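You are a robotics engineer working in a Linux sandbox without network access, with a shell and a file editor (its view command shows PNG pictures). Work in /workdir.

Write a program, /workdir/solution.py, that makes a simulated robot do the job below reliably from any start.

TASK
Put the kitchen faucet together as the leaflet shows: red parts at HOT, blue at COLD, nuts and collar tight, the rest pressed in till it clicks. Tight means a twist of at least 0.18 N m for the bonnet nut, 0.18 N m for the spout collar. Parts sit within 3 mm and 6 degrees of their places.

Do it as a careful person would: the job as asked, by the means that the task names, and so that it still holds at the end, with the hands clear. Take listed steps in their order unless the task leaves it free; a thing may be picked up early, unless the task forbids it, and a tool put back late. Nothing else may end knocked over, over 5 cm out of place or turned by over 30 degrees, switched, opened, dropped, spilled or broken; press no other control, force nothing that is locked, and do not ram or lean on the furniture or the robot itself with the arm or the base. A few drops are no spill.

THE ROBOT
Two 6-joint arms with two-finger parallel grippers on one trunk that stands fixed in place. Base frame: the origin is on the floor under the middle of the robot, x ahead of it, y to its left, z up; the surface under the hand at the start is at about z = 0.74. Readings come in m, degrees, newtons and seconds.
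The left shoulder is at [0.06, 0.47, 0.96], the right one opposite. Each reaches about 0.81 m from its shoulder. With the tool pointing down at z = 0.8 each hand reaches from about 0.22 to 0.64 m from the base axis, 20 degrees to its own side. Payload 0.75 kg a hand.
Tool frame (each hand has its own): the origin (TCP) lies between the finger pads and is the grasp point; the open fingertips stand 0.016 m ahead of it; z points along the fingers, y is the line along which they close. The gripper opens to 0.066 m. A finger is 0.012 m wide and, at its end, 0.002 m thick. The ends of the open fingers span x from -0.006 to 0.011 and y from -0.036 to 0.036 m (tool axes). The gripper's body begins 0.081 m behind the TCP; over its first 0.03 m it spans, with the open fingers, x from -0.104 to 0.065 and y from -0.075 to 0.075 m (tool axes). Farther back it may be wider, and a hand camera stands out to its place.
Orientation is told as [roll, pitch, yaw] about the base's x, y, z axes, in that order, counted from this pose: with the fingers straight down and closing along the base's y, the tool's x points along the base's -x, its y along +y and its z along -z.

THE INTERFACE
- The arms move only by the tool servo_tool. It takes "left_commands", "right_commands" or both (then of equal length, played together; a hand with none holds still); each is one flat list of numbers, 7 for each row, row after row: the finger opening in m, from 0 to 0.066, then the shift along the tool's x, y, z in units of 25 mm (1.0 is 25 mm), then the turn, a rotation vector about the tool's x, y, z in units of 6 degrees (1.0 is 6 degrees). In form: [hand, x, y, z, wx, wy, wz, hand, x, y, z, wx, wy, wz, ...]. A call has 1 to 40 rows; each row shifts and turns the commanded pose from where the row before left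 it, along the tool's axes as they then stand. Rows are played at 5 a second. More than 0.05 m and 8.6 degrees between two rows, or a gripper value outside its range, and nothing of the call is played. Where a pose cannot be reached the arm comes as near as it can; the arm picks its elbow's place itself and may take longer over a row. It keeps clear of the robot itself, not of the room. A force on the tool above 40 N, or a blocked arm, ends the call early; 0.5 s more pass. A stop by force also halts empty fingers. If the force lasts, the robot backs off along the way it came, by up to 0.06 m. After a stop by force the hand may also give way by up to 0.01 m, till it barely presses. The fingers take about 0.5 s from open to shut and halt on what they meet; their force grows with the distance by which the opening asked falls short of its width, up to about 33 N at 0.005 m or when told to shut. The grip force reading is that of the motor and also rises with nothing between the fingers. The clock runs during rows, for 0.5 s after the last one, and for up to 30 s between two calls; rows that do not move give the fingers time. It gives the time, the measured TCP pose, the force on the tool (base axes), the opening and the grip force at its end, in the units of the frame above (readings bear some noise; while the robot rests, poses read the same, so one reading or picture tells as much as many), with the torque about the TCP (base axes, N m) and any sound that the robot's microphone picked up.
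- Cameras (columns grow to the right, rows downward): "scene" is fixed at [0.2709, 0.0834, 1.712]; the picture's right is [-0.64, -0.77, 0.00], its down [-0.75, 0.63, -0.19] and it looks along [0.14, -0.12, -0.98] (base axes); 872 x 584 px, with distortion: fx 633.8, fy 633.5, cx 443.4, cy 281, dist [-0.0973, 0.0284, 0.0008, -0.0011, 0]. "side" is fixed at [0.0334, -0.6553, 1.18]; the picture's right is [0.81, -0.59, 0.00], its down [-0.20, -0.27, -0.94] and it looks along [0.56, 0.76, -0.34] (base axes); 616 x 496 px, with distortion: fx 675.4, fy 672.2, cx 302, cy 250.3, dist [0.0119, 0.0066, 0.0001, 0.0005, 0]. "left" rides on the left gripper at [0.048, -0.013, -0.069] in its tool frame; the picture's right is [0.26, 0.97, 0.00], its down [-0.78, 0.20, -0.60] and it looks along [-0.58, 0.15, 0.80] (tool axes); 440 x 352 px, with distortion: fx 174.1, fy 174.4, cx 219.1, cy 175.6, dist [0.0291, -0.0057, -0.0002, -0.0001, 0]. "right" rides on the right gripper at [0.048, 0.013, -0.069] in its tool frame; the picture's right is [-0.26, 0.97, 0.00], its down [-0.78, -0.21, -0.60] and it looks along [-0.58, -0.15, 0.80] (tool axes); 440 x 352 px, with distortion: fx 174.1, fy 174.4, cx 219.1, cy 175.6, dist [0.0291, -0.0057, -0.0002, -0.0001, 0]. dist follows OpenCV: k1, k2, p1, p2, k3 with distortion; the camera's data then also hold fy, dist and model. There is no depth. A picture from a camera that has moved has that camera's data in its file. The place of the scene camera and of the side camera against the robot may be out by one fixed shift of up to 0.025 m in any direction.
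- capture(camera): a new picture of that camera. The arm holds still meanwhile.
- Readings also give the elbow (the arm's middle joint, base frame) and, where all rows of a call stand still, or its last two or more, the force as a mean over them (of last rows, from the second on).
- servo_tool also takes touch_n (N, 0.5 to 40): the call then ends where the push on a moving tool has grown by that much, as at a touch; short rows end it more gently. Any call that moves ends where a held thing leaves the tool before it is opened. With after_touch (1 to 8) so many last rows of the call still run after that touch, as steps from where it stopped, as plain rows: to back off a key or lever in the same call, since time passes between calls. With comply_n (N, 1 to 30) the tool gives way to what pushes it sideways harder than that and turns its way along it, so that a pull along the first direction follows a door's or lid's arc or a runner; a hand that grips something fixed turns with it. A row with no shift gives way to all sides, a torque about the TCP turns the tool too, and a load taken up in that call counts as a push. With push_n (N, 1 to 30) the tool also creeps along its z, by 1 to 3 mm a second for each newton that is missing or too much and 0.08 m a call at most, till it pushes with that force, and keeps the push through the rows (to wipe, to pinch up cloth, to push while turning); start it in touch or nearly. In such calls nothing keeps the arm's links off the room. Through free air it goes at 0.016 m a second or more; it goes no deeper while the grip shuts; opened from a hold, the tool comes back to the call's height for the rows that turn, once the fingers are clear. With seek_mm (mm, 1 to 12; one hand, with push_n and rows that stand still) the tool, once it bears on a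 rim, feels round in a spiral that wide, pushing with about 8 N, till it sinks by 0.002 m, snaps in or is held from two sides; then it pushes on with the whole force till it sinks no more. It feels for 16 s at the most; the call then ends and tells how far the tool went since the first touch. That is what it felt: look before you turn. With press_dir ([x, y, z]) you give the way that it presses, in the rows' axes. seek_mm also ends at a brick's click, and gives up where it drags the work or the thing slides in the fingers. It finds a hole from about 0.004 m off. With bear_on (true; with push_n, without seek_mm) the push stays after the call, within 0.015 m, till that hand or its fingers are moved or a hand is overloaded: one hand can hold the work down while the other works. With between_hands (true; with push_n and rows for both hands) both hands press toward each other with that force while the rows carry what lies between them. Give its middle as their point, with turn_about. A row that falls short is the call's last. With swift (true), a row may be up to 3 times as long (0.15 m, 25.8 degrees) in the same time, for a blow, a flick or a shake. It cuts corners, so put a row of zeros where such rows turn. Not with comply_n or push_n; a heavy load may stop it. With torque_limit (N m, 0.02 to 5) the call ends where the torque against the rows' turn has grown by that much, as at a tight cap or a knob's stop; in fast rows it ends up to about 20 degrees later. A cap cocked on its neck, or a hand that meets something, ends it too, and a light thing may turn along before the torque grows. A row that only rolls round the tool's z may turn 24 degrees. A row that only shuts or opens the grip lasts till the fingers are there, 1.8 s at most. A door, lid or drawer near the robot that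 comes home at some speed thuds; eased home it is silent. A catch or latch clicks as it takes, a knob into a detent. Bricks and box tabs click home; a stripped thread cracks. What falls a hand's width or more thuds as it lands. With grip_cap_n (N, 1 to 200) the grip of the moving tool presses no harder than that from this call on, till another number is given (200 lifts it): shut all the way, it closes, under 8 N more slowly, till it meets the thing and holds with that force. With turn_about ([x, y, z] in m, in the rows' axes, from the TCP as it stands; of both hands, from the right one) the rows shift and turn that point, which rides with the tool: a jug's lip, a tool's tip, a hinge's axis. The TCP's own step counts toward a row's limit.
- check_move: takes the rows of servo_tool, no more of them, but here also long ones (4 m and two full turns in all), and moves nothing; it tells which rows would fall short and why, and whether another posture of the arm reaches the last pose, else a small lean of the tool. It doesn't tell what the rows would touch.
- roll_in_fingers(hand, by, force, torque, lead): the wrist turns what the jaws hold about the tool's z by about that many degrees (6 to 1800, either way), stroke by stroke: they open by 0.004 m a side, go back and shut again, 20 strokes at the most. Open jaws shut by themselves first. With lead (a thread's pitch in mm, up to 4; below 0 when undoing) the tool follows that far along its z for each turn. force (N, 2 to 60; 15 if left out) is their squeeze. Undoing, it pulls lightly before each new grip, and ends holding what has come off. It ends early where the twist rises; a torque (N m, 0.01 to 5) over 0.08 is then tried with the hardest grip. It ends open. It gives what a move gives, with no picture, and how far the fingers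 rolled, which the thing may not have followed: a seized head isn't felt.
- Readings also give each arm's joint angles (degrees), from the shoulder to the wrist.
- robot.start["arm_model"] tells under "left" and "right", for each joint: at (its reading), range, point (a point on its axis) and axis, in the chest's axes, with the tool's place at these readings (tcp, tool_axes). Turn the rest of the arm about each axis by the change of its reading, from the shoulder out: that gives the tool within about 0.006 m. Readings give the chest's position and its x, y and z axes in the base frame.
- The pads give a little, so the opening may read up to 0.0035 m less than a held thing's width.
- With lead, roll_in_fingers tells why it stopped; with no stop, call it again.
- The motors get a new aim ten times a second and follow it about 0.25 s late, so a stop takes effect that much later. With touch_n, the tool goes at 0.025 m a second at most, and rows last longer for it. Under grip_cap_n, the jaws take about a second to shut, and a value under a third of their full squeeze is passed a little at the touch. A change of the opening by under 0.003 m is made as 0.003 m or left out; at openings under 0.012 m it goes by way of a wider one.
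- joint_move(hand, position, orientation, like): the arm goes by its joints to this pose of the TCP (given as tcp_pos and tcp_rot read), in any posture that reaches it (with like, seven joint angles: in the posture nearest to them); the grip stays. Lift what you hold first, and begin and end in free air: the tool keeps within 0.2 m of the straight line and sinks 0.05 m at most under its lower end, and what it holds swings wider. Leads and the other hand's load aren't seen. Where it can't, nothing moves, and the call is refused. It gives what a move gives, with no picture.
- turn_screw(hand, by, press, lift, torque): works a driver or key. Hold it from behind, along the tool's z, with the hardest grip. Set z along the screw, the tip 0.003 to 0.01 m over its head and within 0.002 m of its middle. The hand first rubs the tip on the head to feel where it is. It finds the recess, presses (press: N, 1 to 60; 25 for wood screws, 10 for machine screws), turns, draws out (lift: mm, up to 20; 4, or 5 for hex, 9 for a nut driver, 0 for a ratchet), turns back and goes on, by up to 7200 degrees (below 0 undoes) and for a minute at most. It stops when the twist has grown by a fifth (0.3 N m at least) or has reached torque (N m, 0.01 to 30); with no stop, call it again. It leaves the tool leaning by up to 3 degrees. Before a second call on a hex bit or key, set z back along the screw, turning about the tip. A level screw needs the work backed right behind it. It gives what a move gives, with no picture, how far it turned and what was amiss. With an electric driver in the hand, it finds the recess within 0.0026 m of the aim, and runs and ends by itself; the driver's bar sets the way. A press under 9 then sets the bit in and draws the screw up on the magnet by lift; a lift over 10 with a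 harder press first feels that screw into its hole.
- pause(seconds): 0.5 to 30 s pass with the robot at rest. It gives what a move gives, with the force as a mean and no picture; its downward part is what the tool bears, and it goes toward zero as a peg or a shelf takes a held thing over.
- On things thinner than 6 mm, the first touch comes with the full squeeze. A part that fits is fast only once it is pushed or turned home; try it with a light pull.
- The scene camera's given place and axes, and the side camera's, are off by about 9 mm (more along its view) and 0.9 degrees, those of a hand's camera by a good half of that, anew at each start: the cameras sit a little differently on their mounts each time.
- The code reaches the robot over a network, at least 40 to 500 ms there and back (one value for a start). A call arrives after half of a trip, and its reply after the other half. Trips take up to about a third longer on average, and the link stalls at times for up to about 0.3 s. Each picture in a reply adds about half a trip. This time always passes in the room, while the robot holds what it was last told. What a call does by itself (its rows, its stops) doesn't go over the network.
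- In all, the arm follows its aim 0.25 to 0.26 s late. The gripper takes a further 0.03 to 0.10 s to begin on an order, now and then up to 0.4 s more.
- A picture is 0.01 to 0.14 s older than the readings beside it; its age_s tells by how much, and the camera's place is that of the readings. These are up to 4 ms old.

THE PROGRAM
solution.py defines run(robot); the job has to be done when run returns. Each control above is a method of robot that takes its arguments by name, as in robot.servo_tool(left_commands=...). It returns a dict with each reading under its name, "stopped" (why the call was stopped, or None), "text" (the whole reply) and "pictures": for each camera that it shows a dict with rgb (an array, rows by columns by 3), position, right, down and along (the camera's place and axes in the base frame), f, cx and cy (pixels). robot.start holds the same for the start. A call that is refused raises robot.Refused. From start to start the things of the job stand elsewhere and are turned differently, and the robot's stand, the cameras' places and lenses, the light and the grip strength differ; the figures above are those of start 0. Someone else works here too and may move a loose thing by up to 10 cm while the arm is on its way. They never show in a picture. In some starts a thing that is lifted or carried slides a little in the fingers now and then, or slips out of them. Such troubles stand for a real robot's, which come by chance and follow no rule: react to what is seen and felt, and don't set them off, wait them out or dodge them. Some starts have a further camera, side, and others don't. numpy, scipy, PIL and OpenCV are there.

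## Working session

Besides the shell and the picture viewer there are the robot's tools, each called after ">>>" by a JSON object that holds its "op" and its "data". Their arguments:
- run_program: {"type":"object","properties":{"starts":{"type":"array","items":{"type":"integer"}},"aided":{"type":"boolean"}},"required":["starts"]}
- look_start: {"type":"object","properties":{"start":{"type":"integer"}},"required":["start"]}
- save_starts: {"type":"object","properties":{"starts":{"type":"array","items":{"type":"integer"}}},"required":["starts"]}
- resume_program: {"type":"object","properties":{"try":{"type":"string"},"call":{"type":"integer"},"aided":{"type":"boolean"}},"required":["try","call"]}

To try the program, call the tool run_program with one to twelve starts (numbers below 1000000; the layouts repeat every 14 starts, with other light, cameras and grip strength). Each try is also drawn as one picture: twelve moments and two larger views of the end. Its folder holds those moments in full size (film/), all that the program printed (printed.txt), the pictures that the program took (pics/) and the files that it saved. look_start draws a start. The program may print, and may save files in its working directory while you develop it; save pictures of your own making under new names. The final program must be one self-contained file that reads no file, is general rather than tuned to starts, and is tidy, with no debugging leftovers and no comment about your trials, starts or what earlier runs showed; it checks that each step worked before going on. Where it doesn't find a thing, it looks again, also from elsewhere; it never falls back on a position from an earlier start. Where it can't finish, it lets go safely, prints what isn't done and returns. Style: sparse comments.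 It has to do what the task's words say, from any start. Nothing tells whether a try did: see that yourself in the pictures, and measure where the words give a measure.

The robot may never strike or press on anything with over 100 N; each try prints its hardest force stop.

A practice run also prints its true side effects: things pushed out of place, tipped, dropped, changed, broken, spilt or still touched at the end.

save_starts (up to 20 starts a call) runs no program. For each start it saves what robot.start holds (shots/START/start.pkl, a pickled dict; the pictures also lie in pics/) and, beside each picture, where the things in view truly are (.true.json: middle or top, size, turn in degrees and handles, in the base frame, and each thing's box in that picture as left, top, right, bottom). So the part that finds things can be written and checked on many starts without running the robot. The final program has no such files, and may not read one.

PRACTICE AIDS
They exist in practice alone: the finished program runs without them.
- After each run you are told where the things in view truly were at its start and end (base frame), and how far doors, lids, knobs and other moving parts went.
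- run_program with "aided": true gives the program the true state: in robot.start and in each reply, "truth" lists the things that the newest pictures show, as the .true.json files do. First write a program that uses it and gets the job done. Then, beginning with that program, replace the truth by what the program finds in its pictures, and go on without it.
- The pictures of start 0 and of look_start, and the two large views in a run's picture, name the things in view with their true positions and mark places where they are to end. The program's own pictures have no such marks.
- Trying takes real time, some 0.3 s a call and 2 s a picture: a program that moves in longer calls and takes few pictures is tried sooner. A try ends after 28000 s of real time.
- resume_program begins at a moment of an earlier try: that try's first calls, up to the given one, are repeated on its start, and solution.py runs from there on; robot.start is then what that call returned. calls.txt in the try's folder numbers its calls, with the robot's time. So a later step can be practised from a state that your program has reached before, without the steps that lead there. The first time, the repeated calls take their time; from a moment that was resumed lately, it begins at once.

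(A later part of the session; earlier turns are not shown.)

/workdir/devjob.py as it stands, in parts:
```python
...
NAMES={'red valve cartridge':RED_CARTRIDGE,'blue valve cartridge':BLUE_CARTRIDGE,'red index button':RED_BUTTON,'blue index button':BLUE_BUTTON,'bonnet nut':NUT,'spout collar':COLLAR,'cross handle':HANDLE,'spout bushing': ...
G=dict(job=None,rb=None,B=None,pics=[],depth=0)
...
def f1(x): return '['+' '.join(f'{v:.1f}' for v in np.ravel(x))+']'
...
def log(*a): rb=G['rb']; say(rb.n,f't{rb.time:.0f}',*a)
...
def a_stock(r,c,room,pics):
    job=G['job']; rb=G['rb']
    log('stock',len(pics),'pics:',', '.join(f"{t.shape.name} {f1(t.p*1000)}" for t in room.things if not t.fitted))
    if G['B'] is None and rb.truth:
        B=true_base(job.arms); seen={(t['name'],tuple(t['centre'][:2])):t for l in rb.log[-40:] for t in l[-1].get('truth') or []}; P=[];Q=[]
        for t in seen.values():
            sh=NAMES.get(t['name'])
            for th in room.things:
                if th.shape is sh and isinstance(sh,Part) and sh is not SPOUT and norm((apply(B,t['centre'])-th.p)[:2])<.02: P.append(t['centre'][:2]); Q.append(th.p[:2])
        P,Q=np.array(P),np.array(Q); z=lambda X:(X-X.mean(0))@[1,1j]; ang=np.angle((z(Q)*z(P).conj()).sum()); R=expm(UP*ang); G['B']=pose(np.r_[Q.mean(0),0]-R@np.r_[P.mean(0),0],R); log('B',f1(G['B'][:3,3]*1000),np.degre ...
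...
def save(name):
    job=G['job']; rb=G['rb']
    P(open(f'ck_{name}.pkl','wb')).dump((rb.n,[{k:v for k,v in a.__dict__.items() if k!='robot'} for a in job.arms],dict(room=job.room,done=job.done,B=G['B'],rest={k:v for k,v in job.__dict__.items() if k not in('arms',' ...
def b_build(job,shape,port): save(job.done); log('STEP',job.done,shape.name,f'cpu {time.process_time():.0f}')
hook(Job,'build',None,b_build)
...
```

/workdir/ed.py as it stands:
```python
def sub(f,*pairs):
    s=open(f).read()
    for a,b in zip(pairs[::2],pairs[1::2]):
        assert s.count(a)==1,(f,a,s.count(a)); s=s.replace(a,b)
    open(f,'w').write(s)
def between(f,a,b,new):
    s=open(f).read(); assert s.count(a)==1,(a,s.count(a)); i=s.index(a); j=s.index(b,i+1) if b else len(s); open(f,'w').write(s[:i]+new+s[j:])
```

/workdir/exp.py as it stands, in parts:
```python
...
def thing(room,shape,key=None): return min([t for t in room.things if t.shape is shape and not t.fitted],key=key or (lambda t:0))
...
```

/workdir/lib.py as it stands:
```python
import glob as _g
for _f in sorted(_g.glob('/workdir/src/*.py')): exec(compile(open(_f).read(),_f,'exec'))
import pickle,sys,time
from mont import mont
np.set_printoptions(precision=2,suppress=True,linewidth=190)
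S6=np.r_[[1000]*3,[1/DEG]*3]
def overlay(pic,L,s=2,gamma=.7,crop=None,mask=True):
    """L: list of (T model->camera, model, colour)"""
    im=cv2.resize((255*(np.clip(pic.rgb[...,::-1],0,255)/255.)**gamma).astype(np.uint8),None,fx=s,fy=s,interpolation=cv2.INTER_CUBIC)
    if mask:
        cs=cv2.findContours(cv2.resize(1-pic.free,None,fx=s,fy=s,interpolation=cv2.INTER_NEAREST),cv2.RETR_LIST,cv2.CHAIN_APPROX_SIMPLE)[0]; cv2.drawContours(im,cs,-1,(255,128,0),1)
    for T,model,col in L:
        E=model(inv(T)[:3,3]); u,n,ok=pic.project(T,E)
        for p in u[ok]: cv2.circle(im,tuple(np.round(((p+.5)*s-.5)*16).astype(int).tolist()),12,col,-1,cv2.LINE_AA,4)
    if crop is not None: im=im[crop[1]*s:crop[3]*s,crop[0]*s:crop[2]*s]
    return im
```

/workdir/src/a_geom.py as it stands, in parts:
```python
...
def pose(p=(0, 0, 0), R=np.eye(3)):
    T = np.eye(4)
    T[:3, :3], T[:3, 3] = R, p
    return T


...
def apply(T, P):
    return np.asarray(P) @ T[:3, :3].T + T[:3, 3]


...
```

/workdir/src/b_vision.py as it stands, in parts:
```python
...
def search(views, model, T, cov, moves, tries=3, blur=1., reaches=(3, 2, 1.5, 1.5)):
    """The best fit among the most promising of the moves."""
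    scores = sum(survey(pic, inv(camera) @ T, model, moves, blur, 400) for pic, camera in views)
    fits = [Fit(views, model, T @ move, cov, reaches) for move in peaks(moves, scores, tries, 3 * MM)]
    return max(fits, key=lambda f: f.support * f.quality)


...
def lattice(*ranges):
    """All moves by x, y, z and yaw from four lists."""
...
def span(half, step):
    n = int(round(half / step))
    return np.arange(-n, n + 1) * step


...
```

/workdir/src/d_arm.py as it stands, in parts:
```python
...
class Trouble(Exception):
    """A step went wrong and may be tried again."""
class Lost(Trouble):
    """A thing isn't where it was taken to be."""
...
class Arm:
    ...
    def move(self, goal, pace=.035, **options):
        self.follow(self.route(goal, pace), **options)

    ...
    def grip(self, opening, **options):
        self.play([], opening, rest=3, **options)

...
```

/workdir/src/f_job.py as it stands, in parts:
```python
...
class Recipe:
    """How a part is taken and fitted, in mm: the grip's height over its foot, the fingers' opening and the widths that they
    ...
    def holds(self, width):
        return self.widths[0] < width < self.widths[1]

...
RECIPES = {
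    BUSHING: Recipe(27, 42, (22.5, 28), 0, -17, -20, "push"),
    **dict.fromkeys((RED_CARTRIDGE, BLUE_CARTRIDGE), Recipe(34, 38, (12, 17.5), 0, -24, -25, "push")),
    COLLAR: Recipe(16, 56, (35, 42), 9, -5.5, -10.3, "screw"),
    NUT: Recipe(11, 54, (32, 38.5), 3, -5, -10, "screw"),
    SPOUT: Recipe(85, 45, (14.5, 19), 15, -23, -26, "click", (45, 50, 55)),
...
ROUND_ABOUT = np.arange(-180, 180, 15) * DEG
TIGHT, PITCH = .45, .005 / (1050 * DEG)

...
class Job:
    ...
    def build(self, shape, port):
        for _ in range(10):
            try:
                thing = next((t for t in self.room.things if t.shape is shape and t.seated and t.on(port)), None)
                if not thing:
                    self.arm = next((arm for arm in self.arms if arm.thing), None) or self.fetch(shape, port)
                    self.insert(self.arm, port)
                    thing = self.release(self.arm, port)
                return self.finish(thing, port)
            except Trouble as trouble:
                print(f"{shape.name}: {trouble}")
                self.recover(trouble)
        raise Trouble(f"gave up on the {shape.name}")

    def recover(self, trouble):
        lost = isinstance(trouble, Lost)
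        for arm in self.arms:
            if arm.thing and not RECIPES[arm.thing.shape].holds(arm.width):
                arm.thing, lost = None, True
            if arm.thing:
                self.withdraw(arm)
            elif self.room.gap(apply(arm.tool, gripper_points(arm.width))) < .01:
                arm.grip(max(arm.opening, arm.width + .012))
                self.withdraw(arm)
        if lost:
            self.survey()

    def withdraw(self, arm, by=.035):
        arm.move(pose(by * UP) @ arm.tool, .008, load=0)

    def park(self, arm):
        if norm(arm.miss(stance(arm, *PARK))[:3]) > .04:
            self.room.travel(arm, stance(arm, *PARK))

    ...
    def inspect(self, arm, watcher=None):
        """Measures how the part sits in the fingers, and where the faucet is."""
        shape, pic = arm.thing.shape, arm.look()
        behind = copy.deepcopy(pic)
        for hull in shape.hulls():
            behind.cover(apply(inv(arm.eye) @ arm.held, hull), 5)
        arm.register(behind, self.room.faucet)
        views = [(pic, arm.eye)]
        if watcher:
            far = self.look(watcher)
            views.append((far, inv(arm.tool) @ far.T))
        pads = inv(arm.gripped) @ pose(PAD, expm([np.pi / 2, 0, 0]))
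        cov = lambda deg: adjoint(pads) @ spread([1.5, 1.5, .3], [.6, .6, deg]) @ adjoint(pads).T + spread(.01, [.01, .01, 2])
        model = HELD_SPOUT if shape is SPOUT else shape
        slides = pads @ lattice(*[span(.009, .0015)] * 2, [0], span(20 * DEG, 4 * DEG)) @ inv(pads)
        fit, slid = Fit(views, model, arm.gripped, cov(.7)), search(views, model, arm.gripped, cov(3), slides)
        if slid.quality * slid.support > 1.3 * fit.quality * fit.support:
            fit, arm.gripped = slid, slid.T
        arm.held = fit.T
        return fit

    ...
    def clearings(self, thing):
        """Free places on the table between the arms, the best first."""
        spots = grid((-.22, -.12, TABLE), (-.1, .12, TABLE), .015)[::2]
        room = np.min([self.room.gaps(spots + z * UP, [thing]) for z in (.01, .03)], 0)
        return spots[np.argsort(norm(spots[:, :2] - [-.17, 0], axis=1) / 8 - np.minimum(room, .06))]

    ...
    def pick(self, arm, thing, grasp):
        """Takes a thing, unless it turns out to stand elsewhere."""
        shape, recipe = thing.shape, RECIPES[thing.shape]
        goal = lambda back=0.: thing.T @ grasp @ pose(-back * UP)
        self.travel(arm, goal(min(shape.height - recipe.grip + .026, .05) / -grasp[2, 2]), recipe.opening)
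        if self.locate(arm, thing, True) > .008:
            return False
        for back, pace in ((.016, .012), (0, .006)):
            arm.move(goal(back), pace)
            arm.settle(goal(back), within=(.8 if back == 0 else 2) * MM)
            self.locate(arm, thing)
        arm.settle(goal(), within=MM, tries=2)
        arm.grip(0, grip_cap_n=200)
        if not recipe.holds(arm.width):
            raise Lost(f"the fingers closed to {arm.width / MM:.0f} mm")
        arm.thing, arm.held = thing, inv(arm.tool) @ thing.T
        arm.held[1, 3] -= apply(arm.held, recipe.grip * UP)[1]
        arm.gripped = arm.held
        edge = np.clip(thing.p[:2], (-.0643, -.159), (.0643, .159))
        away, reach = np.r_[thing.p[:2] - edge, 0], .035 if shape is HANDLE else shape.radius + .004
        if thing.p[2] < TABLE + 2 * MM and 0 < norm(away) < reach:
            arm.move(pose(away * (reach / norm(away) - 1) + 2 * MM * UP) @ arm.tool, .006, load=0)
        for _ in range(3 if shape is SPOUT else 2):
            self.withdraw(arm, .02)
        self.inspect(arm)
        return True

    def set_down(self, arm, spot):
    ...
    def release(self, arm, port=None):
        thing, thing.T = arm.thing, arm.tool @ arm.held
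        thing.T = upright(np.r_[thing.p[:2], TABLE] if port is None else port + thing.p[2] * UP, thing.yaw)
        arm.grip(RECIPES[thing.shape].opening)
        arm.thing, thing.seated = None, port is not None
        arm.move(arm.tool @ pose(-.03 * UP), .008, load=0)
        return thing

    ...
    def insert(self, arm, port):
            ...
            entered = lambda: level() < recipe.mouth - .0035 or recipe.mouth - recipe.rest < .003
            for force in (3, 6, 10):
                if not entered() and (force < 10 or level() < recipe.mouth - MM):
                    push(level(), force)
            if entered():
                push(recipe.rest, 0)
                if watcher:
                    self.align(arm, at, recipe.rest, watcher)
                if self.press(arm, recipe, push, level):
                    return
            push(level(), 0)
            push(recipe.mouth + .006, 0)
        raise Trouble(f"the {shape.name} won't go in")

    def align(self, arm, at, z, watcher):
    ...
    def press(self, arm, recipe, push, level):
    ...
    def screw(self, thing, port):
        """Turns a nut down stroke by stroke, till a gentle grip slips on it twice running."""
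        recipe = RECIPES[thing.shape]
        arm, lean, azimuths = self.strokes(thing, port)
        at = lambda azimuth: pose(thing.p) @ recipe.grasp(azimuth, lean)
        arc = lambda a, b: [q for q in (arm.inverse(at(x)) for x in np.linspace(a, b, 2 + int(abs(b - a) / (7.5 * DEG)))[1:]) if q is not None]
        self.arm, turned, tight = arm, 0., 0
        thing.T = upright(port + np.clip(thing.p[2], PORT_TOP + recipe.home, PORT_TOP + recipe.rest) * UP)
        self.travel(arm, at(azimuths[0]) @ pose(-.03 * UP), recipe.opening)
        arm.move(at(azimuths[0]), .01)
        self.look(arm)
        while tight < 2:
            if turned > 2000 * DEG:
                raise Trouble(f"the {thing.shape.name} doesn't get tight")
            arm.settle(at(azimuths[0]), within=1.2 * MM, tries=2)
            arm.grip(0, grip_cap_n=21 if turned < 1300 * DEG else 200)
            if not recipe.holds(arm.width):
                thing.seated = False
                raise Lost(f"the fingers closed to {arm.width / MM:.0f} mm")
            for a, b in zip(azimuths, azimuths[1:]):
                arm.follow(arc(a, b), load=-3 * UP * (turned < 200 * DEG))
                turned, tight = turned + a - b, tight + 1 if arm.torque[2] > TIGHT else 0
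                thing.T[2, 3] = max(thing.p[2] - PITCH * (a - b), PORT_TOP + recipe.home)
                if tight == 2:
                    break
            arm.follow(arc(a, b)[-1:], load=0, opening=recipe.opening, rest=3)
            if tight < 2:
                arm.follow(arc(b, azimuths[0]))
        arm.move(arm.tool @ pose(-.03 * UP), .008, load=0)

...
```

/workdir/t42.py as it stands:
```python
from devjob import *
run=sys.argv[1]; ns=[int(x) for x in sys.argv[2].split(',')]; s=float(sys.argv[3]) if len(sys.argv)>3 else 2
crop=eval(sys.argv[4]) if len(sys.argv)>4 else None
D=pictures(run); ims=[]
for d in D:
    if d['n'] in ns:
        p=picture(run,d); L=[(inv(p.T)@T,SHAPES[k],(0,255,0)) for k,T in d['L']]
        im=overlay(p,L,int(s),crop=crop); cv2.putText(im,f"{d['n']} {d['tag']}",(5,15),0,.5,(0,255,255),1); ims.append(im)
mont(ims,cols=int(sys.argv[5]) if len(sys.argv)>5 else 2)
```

```bash
cd /workdir && rm -f v/*.png; python t42.py 026_start29 776,777,775,774,773,780,782,798,816 3 "(110,70,370,290)" 3
```

```text
(no output)
```

View /workdir/v/a.png

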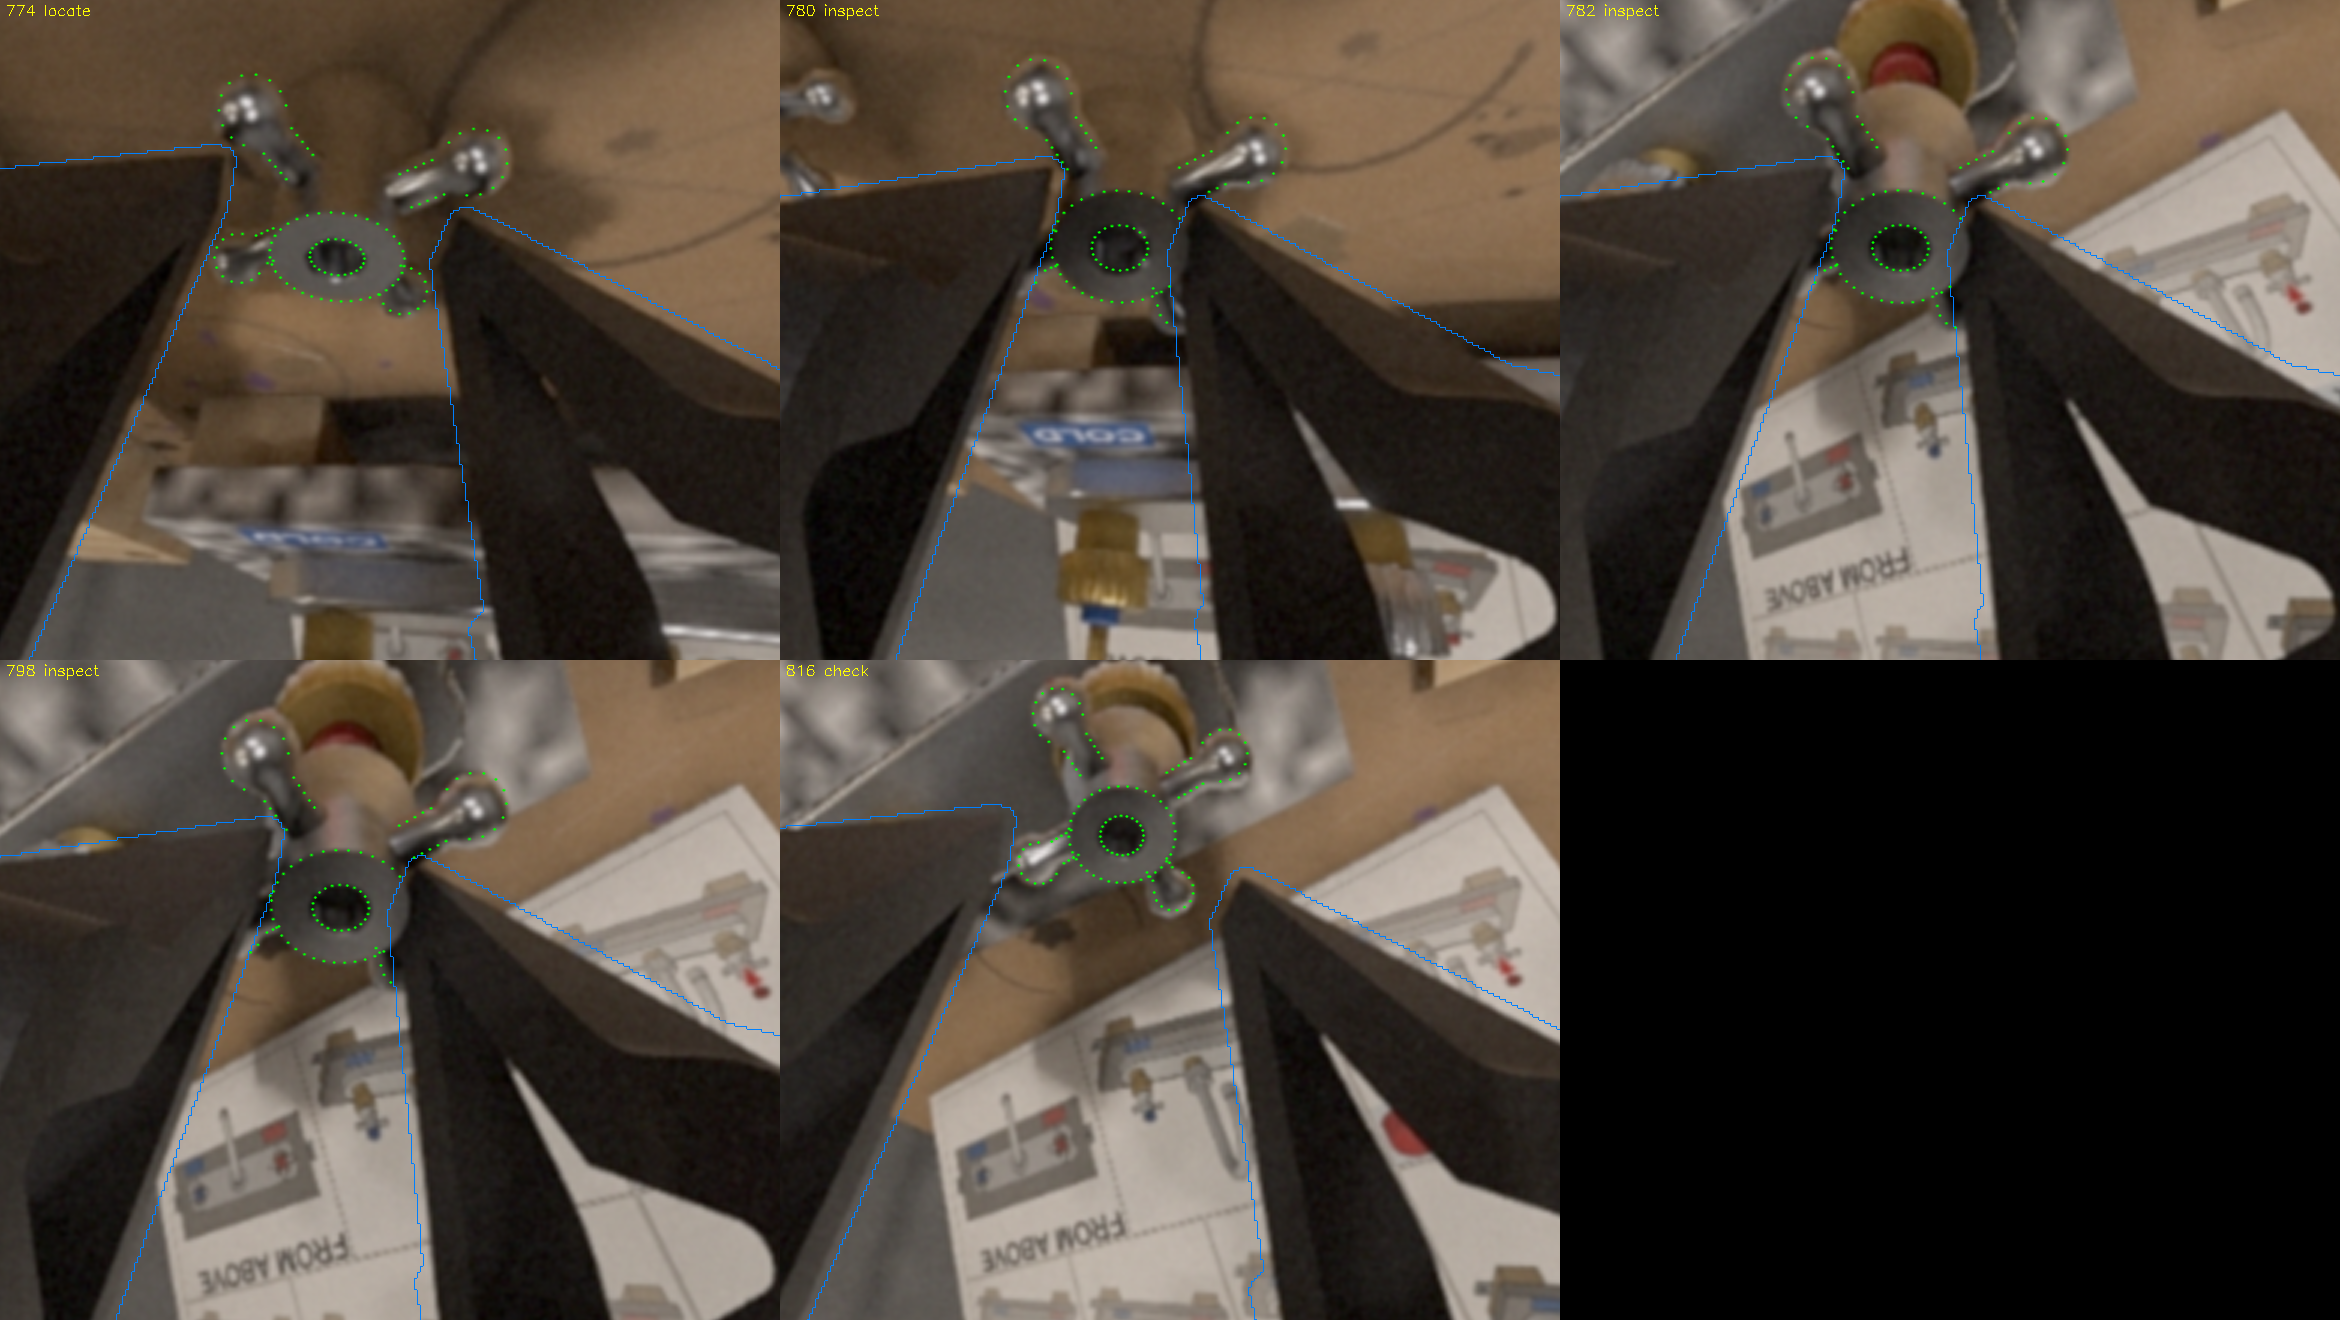

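```bash
cd /workdir && cat > e1.py <<'E'
from ed import *
J='src/f_job.py'
sub(J,'Recipe(34, 38, (12, 17.5)','Recipe(36, 38, (12, 17.5)',
'TIGHT, PITCH = .45,','TIGHT, PITCH = .3,',
'''            if arm.thing and not RECIPES[arm.thing.shape].holds(arm.width):''','''            if arm.thing and arm.width < .003:''',
'''        for _ in range(10):
            try:''','''        for _ in range(6):
            try:''',
'''        slides = pads @ lattice(*[span(.009, .0015)] * 2, [0], span(20 * DEG, 4 * DEG)) @ inv(pads)
        fit, slid = Fit(views, model, arm.gripped, cov(.7)), search(views, model, arm.gripped, cov(3), slides)
        if slid.quality * slid.support > 1.3 * fit.quality * fit.support:
''','''        swivels = pads @ lattice(*[span(.006, .002)] * 2, [0], span(20 * DEG, 4 * DEG) if shape.height > .016 else [0]) @ inv(pads)
        slides = (swivels[:, None] @ lattice([0], [0], -np.arange(0, min(shape.height - RECIPES[shape].grip, .08), .004), [0])).reshape(-1, 4, 4)
        fit, slid = Fit(views, model, arm.gripped, cov(.7)), search(views, model, arm.gripped, cov(3 if shape.height > .016 else 1), slides, 5)
        if slid.quality * slid.support > 1.25 * fit.quality * fit.support + 3:
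''',
'''        if not recipe.holds(arm.width):
            raise Lost(f"the fingers closed to {arm.width / MM:.0f} mm")
        arm.thing, arm.held''','''        if not recipe.holds(arm.width):
            self.let_go(arm, recipe)
            return False
        arm.thing, arm.held''',
'''        for _ in range(3 if shape is SPOUT else 2):
            self.withdraw(arm, .02)
        self.inspect(arm)
        return True
''','''        start = arm.tool
        for lift in (.02, .04, .062)[:3 if shape is SPOUT else 2]:
            arm.move(pose(lift * UP) @ start, .008, load=0)
        self.inspect(arm)
        if shape is SPOUT and (arm.tool @ arm.held)[2, 3] < thing.p[2] + .035:
            arm.move(pose((thing.p[2] - (arm.tool @ arm.held)[2, 3]) * UP) @ arm.tool, .008, load=0)
            self.let_go(arm, recipe)
            return False
        return True

    def let_go(self, arm, recipe):
        arm.grip(recipe.opening)
        arm.thing = None
        arm.move(arm.tool @ pose(-.03 * UP), .008, load=0)
''',
'''        arm.grip(RECIPES[thing.shape].opening)
        arm.thing, thing.seated = None, port is not None
        arm.move(arm.tool @ pose(-.03 * UP), .008, load=0)
''','''        thing.seated = port is not None
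        self.let_go(arm, RECIPES[thing.shape])
''',
'''                if self.press(arm, recipe, push, level):
                    return
''','''                if self.press(arm, recipe, push, level):
                    return
                if attempt and level() < recipe.rest + MM:
                    self.release(arm, port).seated = False
                    raise Trouble(f"the {shape.name} isn't home")
''',
'''        self.arm, turned, tight = arm, 0., 0
''','''        self.arm, turned, tight, twists = arm, 0., 0, []
''',
'''                turned, tight = turned + a - b, tight + 1 if arm.torque[2] > TIGHT else 0
''','''                twists.append(arm.torque[2])
                turned, tight = turned + a - b, tight + (twists[-1] > TIGHT + np.clip(np.median(twists), .08, .2))
''',
'till a gentle grip slips on it twice running','till it has twice held out against the grip',
'''            if arm.thing:
                self.set_down(arm, self.clearings(arm.thing)[0])
            self.park(arm)
''','''            try:
                if arm.thing:
                    self.set_down(arm, self.clearings(arm.thing)[0])
                self.park(arm)
            except Trouble as trouble:
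                print(trouble)
''')
sub('devjob.py',"    if G['B'] is None and rb.truth:\n","""    if G['B'] is not None and rb.truth:
        seen={(t['name'],tuple(t['centre'][:2])):t for l in rb.log[-36:] for t in l[-1].get('truth') or []}
        log('TRUTH',', '.join(f"{t['name']} {f1(apply(G['B'],t['centre'])*1000)} t{t['tilt']}" for t in seen.values() if t['name'] in NAMES))
        G['stocks']=G.get('stocks',0)+1
        if G['stocks']>2: G['stocks']=0; raise G['rb'].Refused('dev: enough surveys')
    if G['B'] is None and rb.truth:
""","def b_build(job,shape,port): save(job.done);","def b_build(job,shape,port): G['stocks']=0; save(job.done);")
E
python e1.py && cat solution.py && (nohup sh -c 'while true; do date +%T; free -m | sed -n 2p; ps -eo rss,pcpu,args --sort=-rss | head -6 | cut -c1-110; sleep 60; done' > /tmp/mem.log 2>&1 &)
```

```text
import sys; sys.path.insert(0,'/workdir')
from devjob import *
run=driver()
```

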